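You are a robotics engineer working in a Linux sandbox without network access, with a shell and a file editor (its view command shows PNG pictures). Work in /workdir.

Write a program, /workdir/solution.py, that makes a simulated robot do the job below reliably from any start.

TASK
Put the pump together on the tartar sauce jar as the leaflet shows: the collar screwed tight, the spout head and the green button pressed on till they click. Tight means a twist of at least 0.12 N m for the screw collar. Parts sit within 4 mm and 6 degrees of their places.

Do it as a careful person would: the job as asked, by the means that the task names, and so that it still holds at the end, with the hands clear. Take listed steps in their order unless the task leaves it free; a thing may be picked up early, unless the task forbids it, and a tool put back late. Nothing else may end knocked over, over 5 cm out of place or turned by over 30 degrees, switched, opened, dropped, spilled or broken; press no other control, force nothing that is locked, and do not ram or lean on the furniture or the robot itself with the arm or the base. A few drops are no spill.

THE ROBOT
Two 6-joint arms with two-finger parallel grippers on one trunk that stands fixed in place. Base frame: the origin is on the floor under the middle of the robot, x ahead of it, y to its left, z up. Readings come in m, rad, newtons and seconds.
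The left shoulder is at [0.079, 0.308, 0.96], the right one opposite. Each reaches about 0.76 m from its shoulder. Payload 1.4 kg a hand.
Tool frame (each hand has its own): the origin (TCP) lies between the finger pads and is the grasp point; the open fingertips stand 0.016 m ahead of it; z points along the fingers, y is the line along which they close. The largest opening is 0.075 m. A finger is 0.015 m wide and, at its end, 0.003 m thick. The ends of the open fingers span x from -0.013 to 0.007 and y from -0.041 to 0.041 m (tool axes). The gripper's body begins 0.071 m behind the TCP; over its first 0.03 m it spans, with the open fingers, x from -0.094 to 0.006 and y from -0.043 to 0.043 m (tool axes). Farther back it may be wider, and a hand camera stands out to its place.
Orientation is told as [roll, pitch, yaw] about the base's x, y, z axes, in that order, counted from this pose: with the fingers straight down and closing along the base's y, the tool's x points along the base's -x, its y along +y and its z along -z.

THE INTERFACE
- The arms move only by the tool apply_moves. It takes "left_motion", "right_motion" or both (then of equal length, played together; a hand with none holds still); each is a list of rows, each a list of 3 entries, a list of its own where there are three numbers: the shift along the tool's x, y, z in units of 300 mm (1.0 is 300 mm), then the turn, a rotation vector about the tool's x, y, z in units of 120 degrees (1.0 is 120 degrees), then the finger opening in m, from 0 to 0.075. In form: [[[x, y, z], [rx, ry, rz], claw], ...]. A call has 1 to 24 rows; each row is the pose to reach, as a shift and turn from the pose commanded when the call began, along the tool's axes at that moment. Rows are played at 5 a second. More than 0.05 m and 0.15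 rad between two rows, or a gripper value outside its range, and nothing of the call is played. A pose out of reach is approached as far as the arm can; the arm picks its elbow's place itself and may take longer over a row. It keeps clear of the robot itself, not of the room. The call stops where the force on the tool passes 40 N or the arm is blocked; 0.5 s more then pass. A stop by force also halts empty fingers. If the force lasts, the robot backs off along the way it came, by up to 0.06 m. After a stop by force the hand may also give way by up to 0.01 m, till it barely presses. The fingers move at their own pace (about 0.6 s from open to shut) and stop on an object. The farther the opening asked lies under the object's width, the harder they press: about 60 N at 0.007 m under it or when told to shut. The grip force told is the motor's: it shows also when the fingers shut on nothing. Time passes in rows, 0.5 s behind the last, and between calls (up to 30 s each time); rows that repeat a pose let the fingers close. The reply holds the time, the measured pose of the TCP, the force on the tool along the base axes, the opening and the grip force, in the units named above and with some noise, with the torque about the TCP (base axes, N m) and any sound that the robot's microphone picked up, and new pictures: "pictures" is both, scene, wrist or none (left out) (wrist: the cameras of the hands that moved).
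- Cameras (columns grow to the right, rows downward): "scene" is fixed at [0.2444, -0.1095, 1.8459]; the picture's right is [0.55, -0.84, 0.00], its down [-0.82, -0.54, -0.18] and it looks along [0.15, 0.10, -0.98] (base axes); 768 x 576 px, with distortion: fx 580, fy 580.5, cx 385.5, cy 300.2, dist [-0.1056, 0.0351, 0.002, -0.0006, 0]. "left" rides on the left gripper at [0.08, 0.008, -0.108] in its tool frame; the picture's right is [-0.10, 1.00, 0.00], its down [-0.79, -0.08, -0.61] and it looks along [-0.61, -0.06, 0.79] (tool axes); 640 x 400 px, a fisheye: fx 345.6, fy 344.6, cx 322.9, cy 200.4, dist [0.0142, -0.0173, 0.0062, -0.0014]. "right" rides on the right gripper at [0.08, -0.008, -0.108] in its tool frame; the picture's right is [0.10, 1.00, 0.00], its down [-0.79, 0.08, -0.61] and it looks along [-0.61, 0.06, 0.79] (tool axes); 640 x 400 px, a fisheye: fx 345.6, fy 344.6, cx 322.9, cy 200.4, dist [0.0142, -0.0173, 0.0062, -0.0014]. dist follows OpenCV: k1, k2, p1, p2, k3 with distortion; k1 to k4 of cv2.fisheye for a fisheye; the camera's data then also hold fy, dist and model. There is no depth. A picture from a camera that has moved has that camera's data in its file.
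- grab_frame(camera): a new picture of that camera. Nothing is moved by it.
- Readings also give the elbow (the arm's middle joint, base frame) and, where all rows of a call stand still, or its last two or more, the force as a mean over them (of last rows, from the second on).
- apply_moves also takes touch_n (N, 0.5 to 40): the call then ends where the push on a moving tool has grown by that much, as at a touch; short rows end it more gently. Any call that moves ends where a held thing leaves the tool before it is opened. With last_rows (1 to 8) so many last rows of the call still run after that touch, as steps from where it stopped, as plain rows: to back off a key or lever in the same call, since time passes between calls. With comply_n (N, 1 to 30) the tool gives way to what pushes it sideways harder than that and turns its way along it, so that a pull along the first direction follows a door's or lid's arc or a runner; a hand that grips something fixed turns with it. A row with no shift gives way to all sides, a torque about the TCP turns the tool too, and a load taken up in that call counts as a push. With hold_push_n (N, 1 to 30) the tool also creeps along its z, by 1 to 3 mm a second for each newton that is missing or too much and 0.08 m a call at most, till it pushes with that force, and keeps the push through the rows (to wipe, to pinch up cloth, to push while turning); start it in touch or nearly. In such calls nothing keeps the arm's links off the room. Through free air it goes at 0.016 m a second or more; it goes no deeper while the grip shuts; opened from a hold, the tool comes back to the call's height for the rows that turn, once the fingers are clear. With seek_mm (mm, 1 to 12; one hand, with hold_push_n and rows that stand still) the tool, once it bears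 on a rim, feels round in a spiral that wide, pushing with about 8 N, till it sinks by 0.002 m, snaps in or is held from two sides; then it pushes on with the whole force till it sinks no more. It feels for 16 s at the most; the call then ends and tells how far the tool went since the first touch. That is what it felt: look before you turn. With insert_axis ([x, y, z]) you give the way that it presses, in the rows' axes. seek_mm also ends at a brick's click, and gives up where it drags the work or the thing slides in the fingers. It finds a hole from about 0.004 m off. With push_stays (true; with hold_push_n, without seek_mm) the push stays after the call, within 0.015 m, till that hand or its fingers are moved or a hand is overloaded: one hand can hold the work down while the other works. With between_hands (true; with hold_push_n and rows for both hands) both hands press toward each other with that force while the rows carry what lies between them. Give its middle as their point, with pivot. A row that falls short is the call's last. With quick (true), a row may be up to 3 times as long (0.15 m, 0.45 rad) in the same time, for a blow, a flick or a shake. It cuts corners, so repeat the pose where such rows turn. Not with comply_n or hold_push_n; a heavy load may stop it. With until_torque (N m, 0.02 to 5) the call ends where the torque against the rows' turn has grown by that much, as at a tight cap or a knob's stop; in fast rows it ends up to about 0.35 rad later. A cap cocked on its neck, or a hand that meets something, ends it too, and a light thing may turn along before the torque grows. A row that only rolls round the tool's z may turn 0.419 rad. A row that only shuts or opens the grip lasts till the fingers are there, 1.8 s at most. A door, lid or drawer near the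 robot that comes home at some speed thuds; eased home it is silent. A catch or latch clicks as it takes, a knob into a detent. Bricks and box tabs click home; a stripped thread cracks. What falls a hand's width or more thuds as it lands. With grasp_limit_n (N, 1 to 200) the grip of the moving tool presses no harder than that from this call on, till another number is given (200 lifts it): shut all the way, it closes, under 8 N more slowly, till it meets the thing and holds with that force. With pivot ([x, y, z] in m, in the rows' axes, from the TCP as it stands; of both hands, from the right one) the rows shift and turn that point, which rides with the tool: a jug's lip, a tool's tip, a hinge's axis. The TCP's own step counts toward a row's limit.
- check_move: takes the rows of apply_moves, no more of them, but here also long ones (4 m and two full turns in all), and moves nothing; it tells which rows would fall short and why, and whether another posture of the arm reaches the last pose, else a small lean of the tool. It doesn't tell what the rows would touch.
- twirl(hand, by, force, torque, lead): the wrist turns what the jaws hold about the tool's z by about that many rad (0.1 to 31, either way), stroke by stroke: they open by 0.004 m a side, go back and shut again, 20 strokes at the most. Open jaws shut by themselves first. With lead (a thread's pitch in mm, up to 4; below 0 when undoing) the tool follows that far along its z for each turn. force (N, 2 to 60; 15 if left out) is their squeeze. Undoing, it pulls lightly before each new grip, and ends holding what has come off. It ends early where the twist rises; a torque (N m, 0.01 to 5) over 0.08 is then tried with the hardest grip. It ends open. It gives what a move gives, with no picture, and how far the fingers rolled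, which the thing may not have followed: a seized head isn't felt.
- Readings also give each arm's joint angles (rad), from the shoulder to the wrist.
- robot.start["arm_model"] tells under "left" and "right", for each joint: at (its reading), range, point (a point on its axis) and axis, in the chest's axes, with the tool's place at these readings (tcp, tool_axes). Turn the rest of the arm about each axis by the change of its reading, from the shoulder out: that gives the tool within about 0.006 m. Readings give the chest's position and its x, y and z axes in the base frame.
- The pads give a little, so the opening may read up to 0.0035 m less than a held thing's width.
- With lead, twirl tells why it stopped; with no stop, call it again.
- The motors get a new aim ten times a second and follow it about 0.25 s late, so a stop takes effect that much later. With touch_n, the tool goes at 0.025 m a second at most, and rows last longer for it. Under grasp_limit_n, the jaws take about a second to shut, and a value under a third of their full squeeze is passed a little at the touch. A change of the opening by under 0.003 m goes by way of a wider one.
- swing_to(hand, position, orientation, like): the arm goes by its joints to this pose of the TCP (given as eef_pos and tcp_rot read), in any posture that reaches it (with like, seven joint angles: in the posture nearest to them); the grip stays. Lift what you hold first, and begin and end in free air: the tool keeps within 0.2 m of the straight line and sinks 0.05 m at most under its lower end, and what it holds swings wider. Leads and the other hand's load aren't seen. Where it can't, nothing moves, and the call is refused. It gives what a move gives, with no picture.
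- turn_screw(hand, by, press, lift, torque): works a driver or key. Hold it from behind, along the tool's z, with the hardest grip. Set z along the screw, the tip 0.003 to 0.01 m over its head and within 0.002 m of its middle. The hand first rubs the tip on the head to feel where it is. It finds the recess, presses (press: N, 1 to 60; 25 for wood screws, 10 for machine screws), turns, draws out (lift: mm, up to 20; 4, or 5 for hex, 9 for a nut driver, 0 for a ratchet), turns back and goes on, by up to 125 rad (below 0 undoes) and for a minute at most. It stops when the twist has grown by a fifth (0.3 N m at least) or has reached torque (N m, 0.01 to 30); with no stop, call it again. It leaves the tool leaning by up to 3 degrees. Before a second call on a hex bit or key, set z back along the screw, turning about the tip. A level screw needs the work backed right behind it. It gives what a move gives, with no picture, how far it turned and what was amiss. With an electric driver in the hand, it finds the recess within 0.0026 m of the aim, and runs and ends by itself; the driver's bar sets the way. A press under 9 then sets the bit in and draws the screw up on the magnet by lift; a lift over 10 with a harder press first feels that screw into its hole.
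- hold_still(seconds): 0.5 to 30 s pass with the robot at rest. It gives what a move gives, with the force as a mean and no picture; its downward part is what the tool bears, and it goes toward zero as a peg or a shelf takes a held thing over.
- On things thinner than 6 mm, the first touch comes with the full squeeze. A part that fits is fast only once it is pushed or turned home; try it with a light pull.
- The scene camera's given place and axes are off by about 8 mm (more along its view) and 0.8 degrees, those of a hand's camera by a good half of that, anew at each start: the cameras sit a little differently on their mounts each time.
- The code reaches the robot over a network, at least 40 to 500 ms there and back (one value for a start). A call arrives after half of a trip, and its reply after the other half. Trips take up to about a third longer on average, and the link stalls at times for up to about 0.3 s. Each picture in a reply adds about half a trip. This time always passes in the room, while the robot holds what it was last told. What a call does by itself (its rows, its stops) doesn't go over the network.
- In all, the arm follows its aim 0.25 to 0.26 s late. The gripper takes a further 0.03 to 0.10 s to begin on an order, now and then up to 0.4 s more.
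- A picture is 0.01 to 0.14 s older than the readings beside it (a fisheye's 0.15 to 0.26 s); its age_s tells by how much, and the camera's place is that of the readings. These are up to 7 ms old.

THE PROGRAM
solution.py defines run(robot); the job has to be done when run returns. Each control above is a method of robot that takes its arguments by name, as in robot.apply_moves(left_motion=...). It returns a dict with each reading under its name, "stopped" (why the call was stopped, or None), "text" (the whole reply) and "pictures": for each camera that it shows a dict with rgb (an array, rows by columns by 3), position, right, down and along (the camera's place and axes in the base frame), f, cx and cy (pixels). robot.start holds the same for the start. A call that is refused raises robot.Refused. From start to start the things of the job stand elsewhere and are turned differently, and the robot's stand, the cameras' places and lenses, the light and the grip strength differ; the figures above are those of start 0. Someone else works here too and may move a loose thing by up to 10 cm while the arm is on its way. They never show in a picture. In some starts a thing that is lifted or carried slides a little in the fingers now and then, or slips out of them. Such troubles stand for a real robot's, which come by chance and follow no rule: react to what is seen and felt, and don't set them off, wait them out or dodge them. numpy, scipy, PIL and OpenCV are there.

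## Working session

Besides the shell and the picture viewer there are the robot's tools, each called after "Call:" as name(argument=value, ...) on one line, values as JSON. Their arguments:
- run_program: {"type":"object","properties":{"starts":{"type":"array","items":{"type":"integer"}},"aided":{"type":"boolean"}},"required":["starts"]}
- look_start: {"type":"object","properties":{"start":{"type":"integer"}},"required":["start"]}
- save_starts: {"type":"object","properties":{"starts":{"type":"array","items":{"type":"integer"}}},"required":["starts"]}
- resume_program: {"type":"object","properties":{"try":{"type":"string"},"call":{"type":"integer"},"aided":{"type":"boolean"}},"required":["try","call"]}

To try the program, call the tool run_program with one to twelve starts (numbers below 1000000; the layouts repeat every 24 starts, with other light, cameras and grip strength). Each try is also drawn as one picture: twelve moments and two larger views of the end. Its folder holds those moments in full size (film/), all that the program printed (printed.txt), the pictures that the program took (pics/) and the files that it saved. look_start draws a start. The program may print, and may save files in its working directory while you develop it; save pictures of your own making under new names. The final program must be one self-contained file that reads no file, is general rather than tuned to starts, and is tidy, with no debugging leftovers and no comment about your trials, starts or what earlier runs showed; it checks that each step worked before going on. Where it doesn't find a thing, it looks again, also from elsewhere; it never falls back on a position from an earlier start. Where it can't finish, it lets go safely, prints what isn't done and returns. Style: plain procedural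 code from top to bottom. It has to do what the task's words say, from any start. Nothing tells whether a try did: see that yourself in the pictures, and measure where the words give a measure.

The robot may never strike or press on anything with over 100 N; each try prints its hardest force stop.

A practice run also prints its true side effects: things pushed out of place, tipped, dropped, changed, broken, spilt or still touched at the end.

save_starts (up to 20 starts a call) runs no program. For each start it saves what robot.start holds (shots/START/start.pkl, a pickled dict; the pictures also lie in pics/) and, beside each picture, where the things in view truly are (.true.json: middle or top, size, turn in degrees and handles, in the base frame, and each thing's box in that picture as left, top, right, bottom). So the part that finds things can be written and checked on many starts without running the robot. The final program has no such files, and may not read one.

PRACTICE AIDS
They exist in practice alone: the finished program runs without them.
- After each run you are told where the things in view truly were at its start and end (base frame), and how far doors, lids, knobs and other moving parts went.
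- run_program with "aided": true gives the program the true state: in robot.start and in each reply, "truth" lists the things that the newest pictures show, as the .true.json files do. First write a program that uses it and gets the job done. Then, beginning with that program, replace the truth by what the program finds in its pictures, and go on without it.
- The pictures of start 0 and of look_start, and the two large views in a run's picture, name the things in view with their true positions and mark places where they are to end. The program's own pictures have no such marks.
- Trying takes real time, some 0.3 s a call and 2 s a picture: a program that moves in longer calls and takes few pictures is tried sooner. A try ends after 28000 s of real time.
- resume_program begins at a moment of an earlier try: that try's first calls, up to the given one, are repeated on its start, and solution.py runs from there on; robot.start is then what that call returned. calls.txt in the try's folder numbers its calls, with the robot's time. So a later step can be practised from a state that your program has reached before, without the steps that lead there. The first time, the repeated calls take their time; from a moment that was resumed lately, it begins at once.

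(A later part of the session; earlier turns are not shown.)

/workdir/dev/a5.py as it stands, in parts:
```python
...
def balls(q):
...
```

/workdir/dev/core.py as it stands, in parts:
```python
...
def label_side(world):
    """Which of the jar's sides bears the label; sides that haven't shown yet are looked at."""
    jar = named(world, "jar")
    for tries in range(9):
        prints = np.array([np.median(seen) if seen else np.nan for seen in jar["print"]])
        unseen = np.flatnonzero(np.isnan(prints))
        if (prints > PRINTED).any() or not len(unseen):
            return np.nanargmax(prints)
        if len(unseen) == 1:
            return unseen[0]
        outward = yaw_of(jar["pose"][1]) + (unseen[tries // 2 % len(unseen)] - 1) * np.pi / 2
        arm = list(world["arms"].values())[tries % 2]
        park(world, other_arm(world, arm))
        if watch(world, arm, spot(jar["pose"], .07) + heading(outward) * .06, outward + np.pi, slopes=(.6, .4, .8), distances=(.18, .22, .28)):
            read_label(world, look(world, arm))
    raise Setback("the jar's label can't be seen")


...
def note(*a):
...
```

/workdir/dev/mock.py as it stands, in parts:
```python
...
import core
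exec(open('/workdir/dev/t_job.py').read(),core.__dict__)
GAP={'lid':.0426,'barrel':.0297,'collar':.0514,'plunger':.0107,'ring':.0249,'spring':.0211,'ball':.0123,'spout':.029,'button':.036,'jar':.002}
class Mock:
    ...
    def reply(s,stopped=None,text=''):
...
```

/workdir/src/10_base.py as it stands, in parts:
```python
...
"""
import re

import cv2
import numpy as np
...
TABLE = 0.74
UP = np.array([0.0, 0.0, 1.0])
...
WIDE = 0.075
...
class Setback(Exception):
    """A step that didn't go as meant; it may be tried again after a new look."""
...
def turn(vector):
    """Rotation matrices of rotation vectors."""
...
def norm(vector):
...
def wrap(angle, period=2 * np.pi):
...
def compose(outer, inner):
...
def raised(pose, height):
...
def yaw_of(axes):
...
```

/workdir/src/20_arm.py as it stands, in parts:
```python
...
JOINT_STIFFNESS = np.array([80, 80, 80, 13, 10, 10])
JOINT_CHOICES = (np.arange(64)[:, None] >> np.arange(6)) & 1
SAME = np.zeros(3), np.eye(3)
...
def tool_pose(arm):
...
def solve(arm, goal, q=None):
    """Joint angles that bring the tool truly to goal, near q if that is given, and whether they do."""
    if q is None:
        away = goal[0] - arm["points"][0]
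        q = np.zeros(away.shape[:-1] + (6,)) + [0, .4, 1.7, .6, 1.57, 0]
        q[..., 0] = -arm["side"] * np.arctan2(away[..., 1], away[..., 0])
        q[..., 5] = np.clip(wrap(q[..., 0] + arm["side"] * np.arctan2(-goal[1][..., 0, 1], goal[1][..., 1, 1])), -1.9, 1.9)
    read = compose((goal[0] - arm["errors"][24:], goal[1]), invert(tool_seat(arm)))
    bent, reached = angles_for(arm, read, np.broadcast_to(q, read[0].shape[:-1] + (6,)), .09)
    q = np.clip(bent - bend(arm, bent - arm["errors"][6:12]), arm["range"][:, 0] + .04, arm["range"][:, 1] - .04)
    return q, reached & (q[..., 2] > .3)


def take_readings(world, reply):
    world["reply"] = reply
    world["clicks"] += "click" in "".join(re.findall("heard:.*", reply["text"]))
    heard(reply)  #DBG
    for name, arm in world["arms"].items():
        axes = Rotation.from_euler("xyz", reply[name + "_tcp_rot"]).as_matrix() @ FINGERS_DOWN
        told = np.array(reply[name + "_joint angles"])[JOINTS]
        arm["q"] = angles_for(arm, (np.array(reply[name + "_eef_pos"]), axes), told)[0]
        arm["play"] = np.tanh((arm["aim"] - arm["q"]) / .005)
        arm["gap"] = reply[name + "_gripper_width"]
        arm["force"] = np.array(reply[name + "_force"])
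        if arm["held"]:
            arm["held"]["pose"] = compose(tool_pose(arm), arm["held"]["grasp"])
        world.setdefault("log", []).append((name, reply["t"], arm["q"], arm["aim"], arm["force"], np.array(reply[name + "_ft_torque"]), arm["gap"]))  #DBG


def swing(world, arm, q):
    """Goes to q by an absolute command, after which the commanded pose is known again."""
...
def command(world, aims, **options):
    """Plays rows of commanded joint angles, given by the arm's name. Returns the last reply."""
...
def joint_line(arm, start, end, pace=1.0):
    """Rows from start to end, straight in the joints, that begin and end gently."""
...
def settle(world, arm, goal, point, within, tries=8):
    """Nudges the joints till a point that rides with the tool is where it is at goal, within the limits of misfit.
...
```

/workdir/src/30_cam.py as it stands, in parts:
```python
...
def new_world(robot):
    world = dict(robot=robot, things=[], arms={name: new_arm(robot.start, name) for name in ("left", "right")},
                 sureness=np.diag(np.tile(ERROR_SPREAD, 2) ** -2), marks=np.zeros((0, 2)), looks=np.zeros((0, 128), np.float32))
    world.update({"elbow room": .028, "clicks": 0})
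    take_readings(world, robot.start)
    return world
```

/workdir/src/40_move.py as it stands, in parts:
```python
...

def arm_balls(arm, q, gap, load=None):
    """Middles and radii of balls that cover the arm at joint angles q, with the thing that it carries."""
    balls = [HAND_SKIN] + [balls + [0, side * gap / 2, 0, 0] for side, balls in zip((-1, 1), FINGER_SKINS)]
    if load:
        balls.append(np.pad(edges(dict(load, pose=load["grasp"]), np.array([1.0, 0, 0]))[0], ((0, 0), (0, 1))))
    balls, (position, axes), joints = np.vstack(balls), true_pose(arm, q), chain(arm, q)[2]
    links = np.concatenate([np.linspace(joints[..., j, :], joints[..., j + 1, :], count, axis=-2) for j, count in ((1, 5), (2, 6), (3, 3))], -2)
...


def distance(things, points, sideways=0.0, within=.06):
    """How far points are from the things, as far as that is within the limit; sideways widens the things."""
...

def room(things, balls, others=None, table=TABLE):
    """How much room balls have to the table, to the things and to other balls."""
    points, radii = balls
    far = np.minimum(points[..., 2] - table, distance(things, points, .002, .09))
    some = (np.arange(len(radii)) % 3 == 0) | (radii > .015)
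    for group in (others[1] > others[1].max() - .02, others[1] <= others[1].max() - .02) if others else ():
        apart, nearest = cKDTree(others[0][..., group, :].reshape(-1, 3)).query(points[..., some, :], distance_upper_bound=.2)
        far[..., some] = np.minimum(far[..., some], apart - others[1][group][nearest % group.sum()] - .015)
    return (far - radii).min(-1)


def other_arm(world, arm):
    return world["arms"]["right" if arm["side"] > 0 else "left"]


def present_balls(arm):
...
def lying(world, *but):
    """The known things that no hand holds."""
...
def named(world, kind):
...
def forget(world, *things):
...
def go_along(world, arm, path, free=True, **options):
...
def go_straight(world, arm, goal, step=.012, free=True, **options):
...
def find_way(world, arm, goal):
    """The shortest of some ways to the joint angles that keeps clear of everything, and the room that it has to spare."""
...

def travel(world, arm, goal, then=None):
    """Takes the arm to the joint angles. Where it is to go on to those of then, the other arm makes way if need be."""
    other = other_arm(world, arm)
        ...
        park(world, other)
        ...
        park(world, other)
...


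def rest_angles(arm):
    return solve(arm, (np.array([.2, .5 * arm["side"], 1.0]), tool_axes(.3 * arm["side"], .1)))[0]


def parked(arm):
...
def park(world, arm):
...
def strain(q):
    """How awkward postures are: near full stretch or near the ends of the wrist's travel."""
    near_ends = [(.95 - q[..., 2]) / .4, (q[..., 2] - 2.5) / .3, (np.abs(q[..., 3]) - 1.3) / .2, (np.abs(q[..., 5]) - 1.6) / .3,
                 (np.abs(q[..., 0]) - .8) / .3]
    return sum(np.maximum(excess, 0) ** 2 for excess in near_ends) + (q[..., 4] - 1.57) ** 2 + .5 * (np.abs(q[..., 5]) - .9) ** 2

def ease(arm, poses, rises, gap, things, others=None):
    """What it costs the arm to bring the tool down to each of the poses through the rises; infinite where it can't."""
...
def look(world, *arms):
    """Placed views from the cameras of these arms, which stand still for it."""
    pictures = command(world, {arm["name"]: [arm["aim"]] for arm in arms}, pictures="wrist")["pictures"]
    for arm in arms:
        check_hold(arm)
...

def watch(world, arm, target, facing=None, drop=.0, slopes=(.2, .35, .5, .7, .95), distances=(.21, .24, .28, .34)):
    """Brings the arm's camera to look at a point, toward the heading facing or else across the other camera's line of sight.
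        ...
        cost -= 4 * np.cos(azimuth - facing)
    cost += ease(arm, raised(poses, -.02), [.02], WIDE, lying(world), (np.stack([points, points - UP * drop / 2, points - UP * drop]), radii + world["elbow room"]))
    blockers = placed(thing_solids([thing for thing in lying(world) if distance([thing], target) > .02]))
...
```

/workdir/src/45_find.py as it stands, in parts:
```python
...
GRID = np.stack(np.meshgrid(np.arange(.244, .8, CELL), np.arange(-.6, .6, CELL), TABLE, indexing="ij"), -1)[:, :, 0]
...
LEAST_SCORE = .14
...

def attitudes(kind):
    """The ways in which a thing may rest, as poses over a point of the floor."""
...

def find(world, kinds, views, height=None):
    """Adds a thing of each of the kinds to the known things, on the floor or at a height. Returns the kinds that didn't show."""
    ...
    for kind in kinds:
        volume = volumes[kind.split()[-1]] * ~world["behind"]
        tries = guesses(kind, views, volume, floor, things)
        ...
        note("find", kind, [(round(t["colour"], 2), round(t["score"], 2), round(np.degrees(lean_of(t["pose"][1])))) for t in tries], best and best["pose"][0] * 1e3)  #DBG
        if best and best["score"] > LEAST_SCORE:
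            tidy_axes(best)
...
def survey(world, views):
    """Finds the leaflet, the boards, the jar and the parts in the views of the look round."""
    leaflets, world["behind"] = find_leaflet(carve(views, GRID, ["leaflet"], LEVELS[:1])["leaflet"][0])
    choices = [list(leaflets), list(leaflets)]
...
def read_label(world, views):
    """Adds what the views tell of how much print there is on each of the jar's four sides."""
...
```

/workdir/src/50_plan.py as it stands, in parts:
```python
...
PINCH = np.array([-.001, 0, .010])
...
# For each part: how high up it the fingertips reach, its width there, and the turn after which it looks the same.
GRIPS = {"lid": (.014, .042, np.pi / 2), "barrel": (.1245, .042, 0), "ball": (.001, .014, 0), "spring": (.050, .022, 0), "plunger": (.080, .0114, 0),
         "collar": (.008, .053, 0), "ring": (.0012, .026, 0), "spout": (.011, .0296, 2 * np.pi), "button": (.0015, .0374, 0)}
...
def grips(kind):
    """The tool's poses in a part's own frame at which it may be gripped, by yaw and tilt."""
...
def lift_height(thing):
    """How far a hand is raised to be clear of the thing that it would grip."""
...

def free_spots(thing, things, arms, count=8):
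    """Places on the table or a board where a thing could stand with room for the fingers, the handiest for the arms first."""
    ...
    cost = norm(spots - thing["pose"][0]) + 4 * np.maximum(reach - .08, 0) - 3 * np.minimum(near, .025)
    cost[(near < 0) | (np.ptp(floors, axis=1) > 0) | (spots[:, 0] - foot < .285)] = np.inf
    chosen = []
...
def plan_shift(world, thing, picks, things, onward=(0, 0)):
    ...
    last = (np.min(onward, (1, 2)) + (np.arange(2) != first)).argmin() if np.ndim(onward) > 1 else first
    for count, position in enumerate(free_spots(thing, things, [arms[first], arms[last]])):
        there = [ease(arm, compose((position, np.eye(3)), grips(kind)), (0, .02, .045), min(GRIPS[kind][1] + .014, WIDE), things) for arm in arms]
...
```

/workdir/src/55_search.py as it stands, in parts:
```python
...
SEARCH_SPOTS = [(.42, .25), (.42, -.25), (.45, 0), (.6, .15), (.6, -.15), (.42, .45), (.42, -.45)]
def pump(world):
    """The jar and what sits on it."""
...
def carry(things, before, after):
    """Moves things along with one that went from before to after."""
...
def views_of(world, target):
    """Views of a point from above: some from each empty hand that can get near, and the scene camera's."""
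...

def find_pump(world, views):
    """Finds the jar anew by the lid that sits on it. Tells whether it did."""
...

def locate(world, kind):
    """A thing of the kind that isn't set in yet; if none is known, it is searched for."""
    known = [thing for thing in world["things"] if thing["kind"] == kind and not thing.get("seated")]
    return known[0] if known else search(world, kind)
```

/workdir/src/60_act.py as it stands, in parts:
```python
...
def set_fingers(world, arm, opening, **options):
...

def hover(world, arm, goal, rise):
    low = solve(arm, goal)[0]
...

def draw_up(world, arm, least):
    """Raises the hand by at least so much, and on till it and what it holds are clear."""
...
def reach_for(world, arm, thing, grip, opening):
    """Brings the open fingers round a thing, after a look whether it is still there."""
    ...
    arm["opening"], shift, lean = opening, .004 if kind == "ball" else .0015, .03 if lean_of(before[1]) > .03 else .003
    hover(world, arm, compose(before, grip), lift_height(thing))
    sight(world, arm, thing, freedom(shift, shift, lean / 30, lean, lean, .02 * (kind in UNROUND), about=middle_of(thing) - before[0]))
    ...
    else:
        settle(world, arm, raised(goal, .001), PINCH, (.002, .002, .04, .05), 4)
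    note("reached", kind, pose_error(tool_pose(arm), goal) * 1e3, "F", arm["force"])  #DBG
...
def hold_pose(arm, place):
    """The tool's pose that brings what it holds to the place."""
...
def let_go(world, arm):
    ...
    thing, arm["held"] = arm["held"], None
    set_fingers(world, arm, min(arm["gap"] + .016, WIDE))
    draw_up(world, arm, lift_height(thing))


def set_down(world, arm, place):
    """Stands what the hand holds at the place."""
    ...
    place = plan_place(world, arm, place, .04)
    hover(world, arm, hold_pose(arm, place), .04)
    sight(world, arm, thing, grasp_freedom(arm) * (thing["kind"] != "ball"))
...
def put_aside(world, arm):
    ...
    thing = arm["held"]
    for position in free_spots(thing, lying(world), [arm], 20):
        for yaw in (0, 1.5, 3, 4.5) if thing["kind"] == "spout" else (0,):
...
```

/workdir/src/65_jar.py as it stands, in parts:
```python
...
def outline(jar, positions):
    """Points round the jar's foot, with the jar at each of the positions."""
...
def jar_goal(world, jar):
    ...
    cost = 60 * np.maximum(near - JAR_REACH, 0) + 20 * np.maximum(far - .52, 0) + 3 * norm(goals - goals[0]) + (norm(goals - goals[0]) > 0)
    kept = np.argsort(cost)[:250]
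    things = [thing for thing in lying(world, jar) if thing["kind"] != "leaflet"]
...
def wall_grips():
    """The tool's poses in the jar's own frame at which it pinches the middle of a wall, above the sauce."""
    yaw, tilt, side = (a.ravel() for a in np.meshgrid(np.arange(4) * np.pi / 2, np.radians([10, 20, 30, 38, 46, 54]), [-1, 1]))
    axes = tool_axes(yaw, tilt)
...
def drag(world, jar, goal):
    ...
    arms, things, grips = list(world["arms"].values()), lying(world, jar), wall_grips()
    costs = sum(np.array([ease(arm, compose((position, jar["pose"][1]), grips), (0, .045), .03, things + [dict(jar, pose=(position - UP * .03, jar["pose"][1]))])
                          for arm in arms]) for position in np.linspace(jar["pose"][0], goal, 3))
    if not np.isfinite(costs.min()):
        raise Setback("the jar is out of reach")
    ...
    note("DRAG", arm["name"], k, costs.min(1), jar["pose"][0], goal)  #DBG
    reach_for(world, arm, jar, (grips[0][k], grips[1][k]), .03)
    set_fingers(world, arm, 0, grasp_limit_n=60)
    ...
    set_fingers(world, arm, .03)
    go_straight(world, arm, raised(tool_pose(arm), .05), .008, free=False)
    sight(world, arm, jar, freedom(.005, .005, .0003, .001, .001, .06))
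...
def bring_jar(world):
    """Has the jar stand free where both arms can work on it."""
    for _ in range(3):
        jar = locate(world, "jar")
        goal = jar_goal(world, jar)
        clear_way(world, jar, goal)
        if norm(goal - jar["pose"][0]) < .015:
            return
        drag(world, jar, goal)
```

```bash
cd /workdir; cp -r src src_022; cat > dev/ed.py <<'E'
def sub(path, old, new, count=1):
    path = '/workdir/src/' + path
    s = open(path).read()
    assert s.count(old) >= 1, (path, old)
    assert count != 1 or s.count(old) == 1, ('ambiguous', path, old)
    open(path, 'w').write(s.replace(old, new))
def between(path, first, last, new):
    """Replaces from the start of first up to (not including) last; last=None means the end."""
    path = '/workdir/src/' + path
    s = open(path).read()
    i = s.index(first); k = len(s) if last is None else s.index(last, i + 1)
    open(path, 'w').write(s[:i] + new + s[k:])
E
cat > /tmp/e1.py <<'E'
import sys; sys.path.insert(0,'/workdir/dev')
from ed import *
A='20_arm.py'
sub(A,'return q, reached & (q[..., 2] > .3)','return q, reached & (q[..., 2] > LEAST_ELBOW)')
sub(A,'JOINT_CHOICES = (np','''# With its elbow bent by less than this, the arm no longer follows its commands steadily.
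LEAST_ELBOW = .5
JOINT_CHOICES = (np''')
sub(A,'''world["clicks"] += "click" in "".join(re.findall("heard:.*", reply["text"]))''','''world["clicks"] += bool(re.search("heard:.*(snap|click)", reply["text"]))''')
sub(A,'''        take_readings(world, reply)
        if short:
            note("SHORT", short[0])  #DBG
            world["elbow room"] += .015
            raise Setback(f"the {short[1]} arm had to keep clear of the robot")
''','''        take_readings(world, reply)
        if short:
            note("SHORT", short[0])  #DBG
            world["elbow room"] += .012
            for name in aims:
                world["arms"][name]["astray"] = True
            raise Setback(f"the {short[1]} arm had to keep clear of the robot")
''')
C='30_cam.py'
sub(C,'''    world.update({"elbow room": .028, "clicks": 0})''','''    world.update({"elbow room": 0.0, "clicks": 0, "flaws": []})''')
M='40_move.py'
between(M,'def room(','def other_arm','''def room(things, balls, others=None, table=TABLE):
    """How much room balls have to the table, to the robot's body, to the things and to other balls."""
    points, radii = balls
    body = np.hypot(np.maximum(points[..., 0] - BODY_FRONT, 0), np.maximum(points[..., 2] - BODY_TOP, 0)) - .028
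    far = np.minimum(np.minimum(points[..., 2] - table, body), distance(things, points, .002, .09))
    some = (np.arange(len(radii)) % 3 == 0) | (radii > .015)
    for group in (others[1] > others[1].max() - .02, others[1] <= others[1].max() - .02) if others else ():
        apart, nearest = cKDTree(others[0][..., group, :].reshape(-1, 3)).query(points[..., some, :], distance_upper_bound=.2)
        far[..., some] = np.minimum(far[..., some], apart - others[1][group][nearest % group.sum()] - .015)
    return (far - radii).min(-1)


''')
sub(M,'''

def arm_balls(''','''BODY_FRONT, BODY_TOP = .16, .84


def arm_balls(''')
between(M,'def travel(','def rest_angles','''def regain(world, arm):
    """Makes the commanded pose known again, where a stop or the end of the arm's reach has left it in doubt."""
    if arm["astray"] and arm["q"][2] > LEAST_ELBOW + .2:
        note("REGAIN", arm["name"], (arm["aim"] - arm["q"]) * 1e3)  #DBG
        with suppress(world["robot"].Refused):
            swing(world, arm, arm["q"])


def travel(world, arm, goal, then=None):
    """Takes the arm to the joint angles. Where it is to go on to those of then, the other arm makes way if need be."""
    other = other_arm(world, arm)
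    regain(world, arm)
    if then is not None and (room([], arm_balls(arm, np.array([goal, then]), WIDE, arm["held"]), present_balls(other), -np.inf) < .025 + world["elbow room"]).any():
        park(world, other)
    path, spare = find_way(world, arm, goal)
    if (spare < 0 or world["elbow room"]) and then is not None and not parked(other):
        park(world, other)
        path, spare = find_way(world, arm, goal)
    if spare < -.012:
        raise Setback(f"no free way for the {arm['name']} arm")
    arm["fix"] = SAME
    go_along(world, arm, path)
    arm["astray"] |= np.abs(arm["aim"] - arm["q"]).max() > .06
    if arm["astray"]:
        regain(world, arm)
        go_along(world, arm, joint_line(arm, arm["q"], goal))


''')
sub(M,'''near_ends = [(.95 - q[..., 2]) / .4, (q[..., 2] - 2.5) / .3,''','''near_ends = [(.95 - q[..., 2]) / .4, (.72 - q[..., 2]) / .1, (q[..., 2] - 2.45) / .1,''')
sub(M,''' (np.abs(q[..., 3]) - 1.3) / .2, (np.abs(q[..., 5]) - 1.6) / .3,
                 (np.abs(q[..., 0]) - .8) / .3]''',''' (np.abs(q[..., 3]) - 1.3) / .2,
                 (np.abs(q[..., 5]) - 1.6) / .3, (np.abs(q[..., 0]) - .8) / .3]''')
sub(M,'''    pictures = command(world, {arm["name"]: [arm["aim"]] for arm in arms}, pictures="wrist")["pictures"]
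''','''    for _ in range(3):
        before = [tool_pose(arm)[0] for arm in arms]
        pictures = command(world, {arm["name"]: [arm["aim"]] for arm in arms}, pictures="wrist")["pictures"]
        if max(norm(tool_pose(arm)[0] - was) for arm, was in zip(arms, before)) < .005:
            break
        note("  RESTLESS", [norm(tool_pose(arm)[0] - was) for arm, was in zip(arms, before)])  #DBG
''')
sub(M,'distances=(.21, .24, .28, .34))','distances=(.21, .24, .28, .34, .41))')
sub(M,'radii + world["elbow room"]))','radii + .028 + world["elbow room"]))')
sub('10_base.py','import re\n','import re\nfrom contextlib import suppress\n')

F='45_find.py'
sub(F,'''def attitudes(kind):''','''def find_front(marks):
    """The table's front edge, as its slope and its x before the robot's middle: there the wood's grain ends."""
    slopes = np.linspace(-.06, .06, 13)
    fronts = np.quantile(marks[:, 0] - slopes[:, None] * marks[:, 1], .003, axis=1)
    return slopes[fronts.argmax()], fronts.max() - .005


def inland(world, points):
    """How far points lie behind the table's front edge."""
    return points[..., 0] - world["front"][0] * points[..., 1] - world["front"][1]


def attitudes(kind):''')
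sub(F,'''def find(world, kinds, views, height=None):''','''def find(world, kinds, views, height=None, least=LEAST_SCORE):''')
sub(F,'''volume = volumes[kind.split()[-1]] * ~world["behind"]''','''volume = volumes[kind.split()[-1]] * (~world["behind"] & (inland(world, GRID) > -.04))''')
sub(F,'''if best and best["score"] > LEAST_SCORE:''','''if best and min(best["score"], best["colour"]) > least:''')
sub(F,'''    leaflets, world["behind"] = find_leaflet''','''    world["front"] = find_front(world["marks"])
    leaflets, world["behind"] = find_leaflet''')

P='50_plan.py'
sub(P,'"barrel": (.1245, .042, 0)','"barrel": (.1262, .042, 0)')
sub(P,'def free_spots(thing, things, arms, count=8):','def free_spots(world, thing, things, arms, count=8):')
sub(P,'(spots[:, 0] - foot < .285)]','(inland(world, spots) < foot + .015)]')
sub(P,'free_spots(thing, things, [arms[first], arms[last]])','free_spots(world, thing, things, [arms[first], arms[last]])')

S='55_search.py'
between(S,'def find_pump','def locate','''def find_pump(world, views, least):
    """Finds the jar anew by the lid that sits on it. Tells whether it did."""
    parts, jar, lid = pump(world), named(world, "jar"), named(world, "lid")
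    forget(world, *parts)
    found = not find(world, ["lid"], views, lid["pose"][0][2] - TABLE, least)
    if found:
        position, axes = world["things"].pop()["pose"]
        turned = wrap(yaw_of(axes) - yaw_of(lid["pose"][1]), np.pi / 2)
        carry(parts, lid["pose"], (np.r_[position[:2], lid["pose"][0][2]], turn(turned * UP) @ lid["pose"][1]))
        jar.update(lost=False, print=[[], [], [], []])
    world["things"] += parts
    return found


def search(world, kind, lost=None):
    """Looks for a thing of the kind, first where it was lost and then all over the table; the longer it looks, the less sure it has to be."""
    views, covered = [], kind == "jar" and len(pump(world)) > 1
    spots = ([lost["pose"][0][:2]] if lost else []) + SEARCH_SPOTS
    if not covered:
        forget(world, lost)
    for (x, y), least in zip(spots, np.linspace(.24, LEAST_SCORE, len(spots))):
        views += views_of(world, np.array([x, y, TABLE + (.17 if kind == "jar" else .05)]))
        if find_pump(world, views, least) if covered else not find(world, [kind], views, least=least):
            if any(thing["kind"] == "jar" for thing in world["things"]):
                read_label(world, views)
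            return lost if covered else world["things"][-1]
    raise Setback(f"the {kind} can't be found")


''')
sub(S,'''    return known[0] if known else search(world, kind)
''','''    return known[0] if known else search(world, kind)


''')

T='60_act.py'
sub(T,'free_spots(thing, lying(world), [arm], 20)','free_spots(world, thing, lying(world), [arm], 20)')
between(T,'def hover(','def draw_up','''def hover(world, arm, goal, above):
    """Brings the tool to the pose above, in a posture from which it can go on to goal."""
    low = solve(arm, goal)[0]
    travel(world, arm, solve(arm, above, low)[0], low)


def approach(thing, goal):
    """The pose from which the fingers come down on a thing; to the jar's wall they come along their own line."""
    slant = goal[1][..., 2] * [1, 1, 0] * .05 * (thing["kind"] == "jar")
    return raised((goal[0] - slant, goal[1]), lift_height(thing))


''')
sub(T,'hover(world, arm, compose(before, grip), lift_height(thing))','hover(world, arm, compose(before, grip), approach(thing, compose(before, grip)))')
sub(T,'hover(world, arm, hold_pose(arm, place), .04)','hover(world, arm, hold_pose(arm, place), hold_pose(arm, raised(place, .04)))')
sub(T,'''settle(world, arm, raised(goal, .001), PINCH, (.002, .002, .04, .05), 4)''','''settle(world, arm, raised(goal, .001), PINCH, (.002, .0013 if kind == "barrel" else .002, .04, .05), 6)''')
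sub(T,'''    set_fingers(world, arm, min(arm["gap"] + .016, WIDE))
    draw_up(world, arm, lift_height(thing))''','''    set_fingers(world, arm, min(arm["gap"] + .016, WIDE))
    if arm["gap"] < arm["opening"] - .004:
        note("FINGERS BLOCKED", arm["gap"], arm["opening"])  #DBG
        set_fingers(world, arm, max(arm["gap"] - .001, 0))
    draw_up(world, arm, lift_height(thing))''')

J='65_jar.py'
sub(J,'''    kept = np.argsort(cost)[:250]''','''    cost[1:] += 200 * np.maximum(-inland(world, outline(jar, goals[1:])).min(-1), 0)
    kept = np.argsort(cost)[:250]''')
sub(J,'np.radians([10, 20, 30, 38, 46, 54])','np.radians([10, 20, 30, 38, 46, 54, 61])')
between(J,'    costs = sum(np.array([ease(arm, compose((position','    if not np.isfinite(costs.min())','''    costs = 0
    for position in np.linspace(jar["pose"][0], goal, 3):
        poses, around = compose((position, jar["pose"][1]), grips), things + [dict(jar, pose=(position - UP * .03, jar["pose"][1]))]
        costs += np.array([np.maximum(ease(arm, poses, (0,), .03, around), ease(arm, raised(approach(jar, poses), -.03), (.03,), .03, around)) for arm in arms])
''')
sub(J,'''    reach_for(world, arm, jar, (grips[0][k], grips[1][k]), .03)''','''    park(world, other_arm(world, arm))
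    reach_for(world, arm, jar, (grips[0][k], grips[1][k]), .03)''')
sub(J,'go_straight(world, arm, raised(tool_pose(arm), .05), .008, free=False)','go_straight(world, arm, approach(jar, tool_pose(arm)), .008, free=False)')
E
python3 /tmp/e1.py && grep -h "^find" runs/022*/notes.txt | sed 's/np.float[0-9]*//g; s/[()]//g; s/\[//; s/,//g' | awk '$2!="pump"&&$3!="board"{print $2,$3}' | sort -k1,1 -k2,2n | awk '{a[$1]=a[$1]" "$2} END{for(k in a)print k,substr(a[k],1,70)}'
```

```text
jar  0.59 0.7 0.86 1.01 1.11 1.15 1.17 1.17 1.2 1.21 1.24 1.26 1.27 1.33 1
barrel  0.38 0.53 0.55 0.6 0.8 1.11 1.15 1.2 1.22 1.27 1.27 1.29 1.35 1.41
ball  0.26 0.48 0.49 0.52 0.54 0.55 0.55 0.6 0.63 0.65 0.66 0.74
lid  0.46 0.59 0.87 0.98 1.0 1.01 1.05 1.07 1.12 1.14 1.19 1.32 1.34
ring  0.11 0.17 0.24 0.34 0.34 0.35 0.35 0.37 0.38 0.38 0.38 0.39 0.4 0.4 0
spout  0.39 0.39 0.41 0.45 0.46 0.5 0.52 0.53 0.54 0.55 0.56 0.58 0.63
plunger  0.4 0.4 0.4 0.4 0.4 0.4 0.4 0.4 0.4 0.4 0.4 0.4 0.4 0.4 0.4 0.4 0.4 0
spring  0.21 0.39 0.45 0.47 0.49 0.54 0.54 0.56 0.58 0.59 0.61 0.63
button  0.03 0.03 0.04 0.06 0.06 0.16 0.31 0.36 0.41 0.41 0.41 0.44 0.46 0.49
collar  0.72 0.76 1.03 1.06 1.07 1.11 1.11 1.17 1.18 1.19 1.25 1.33 1.5
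```

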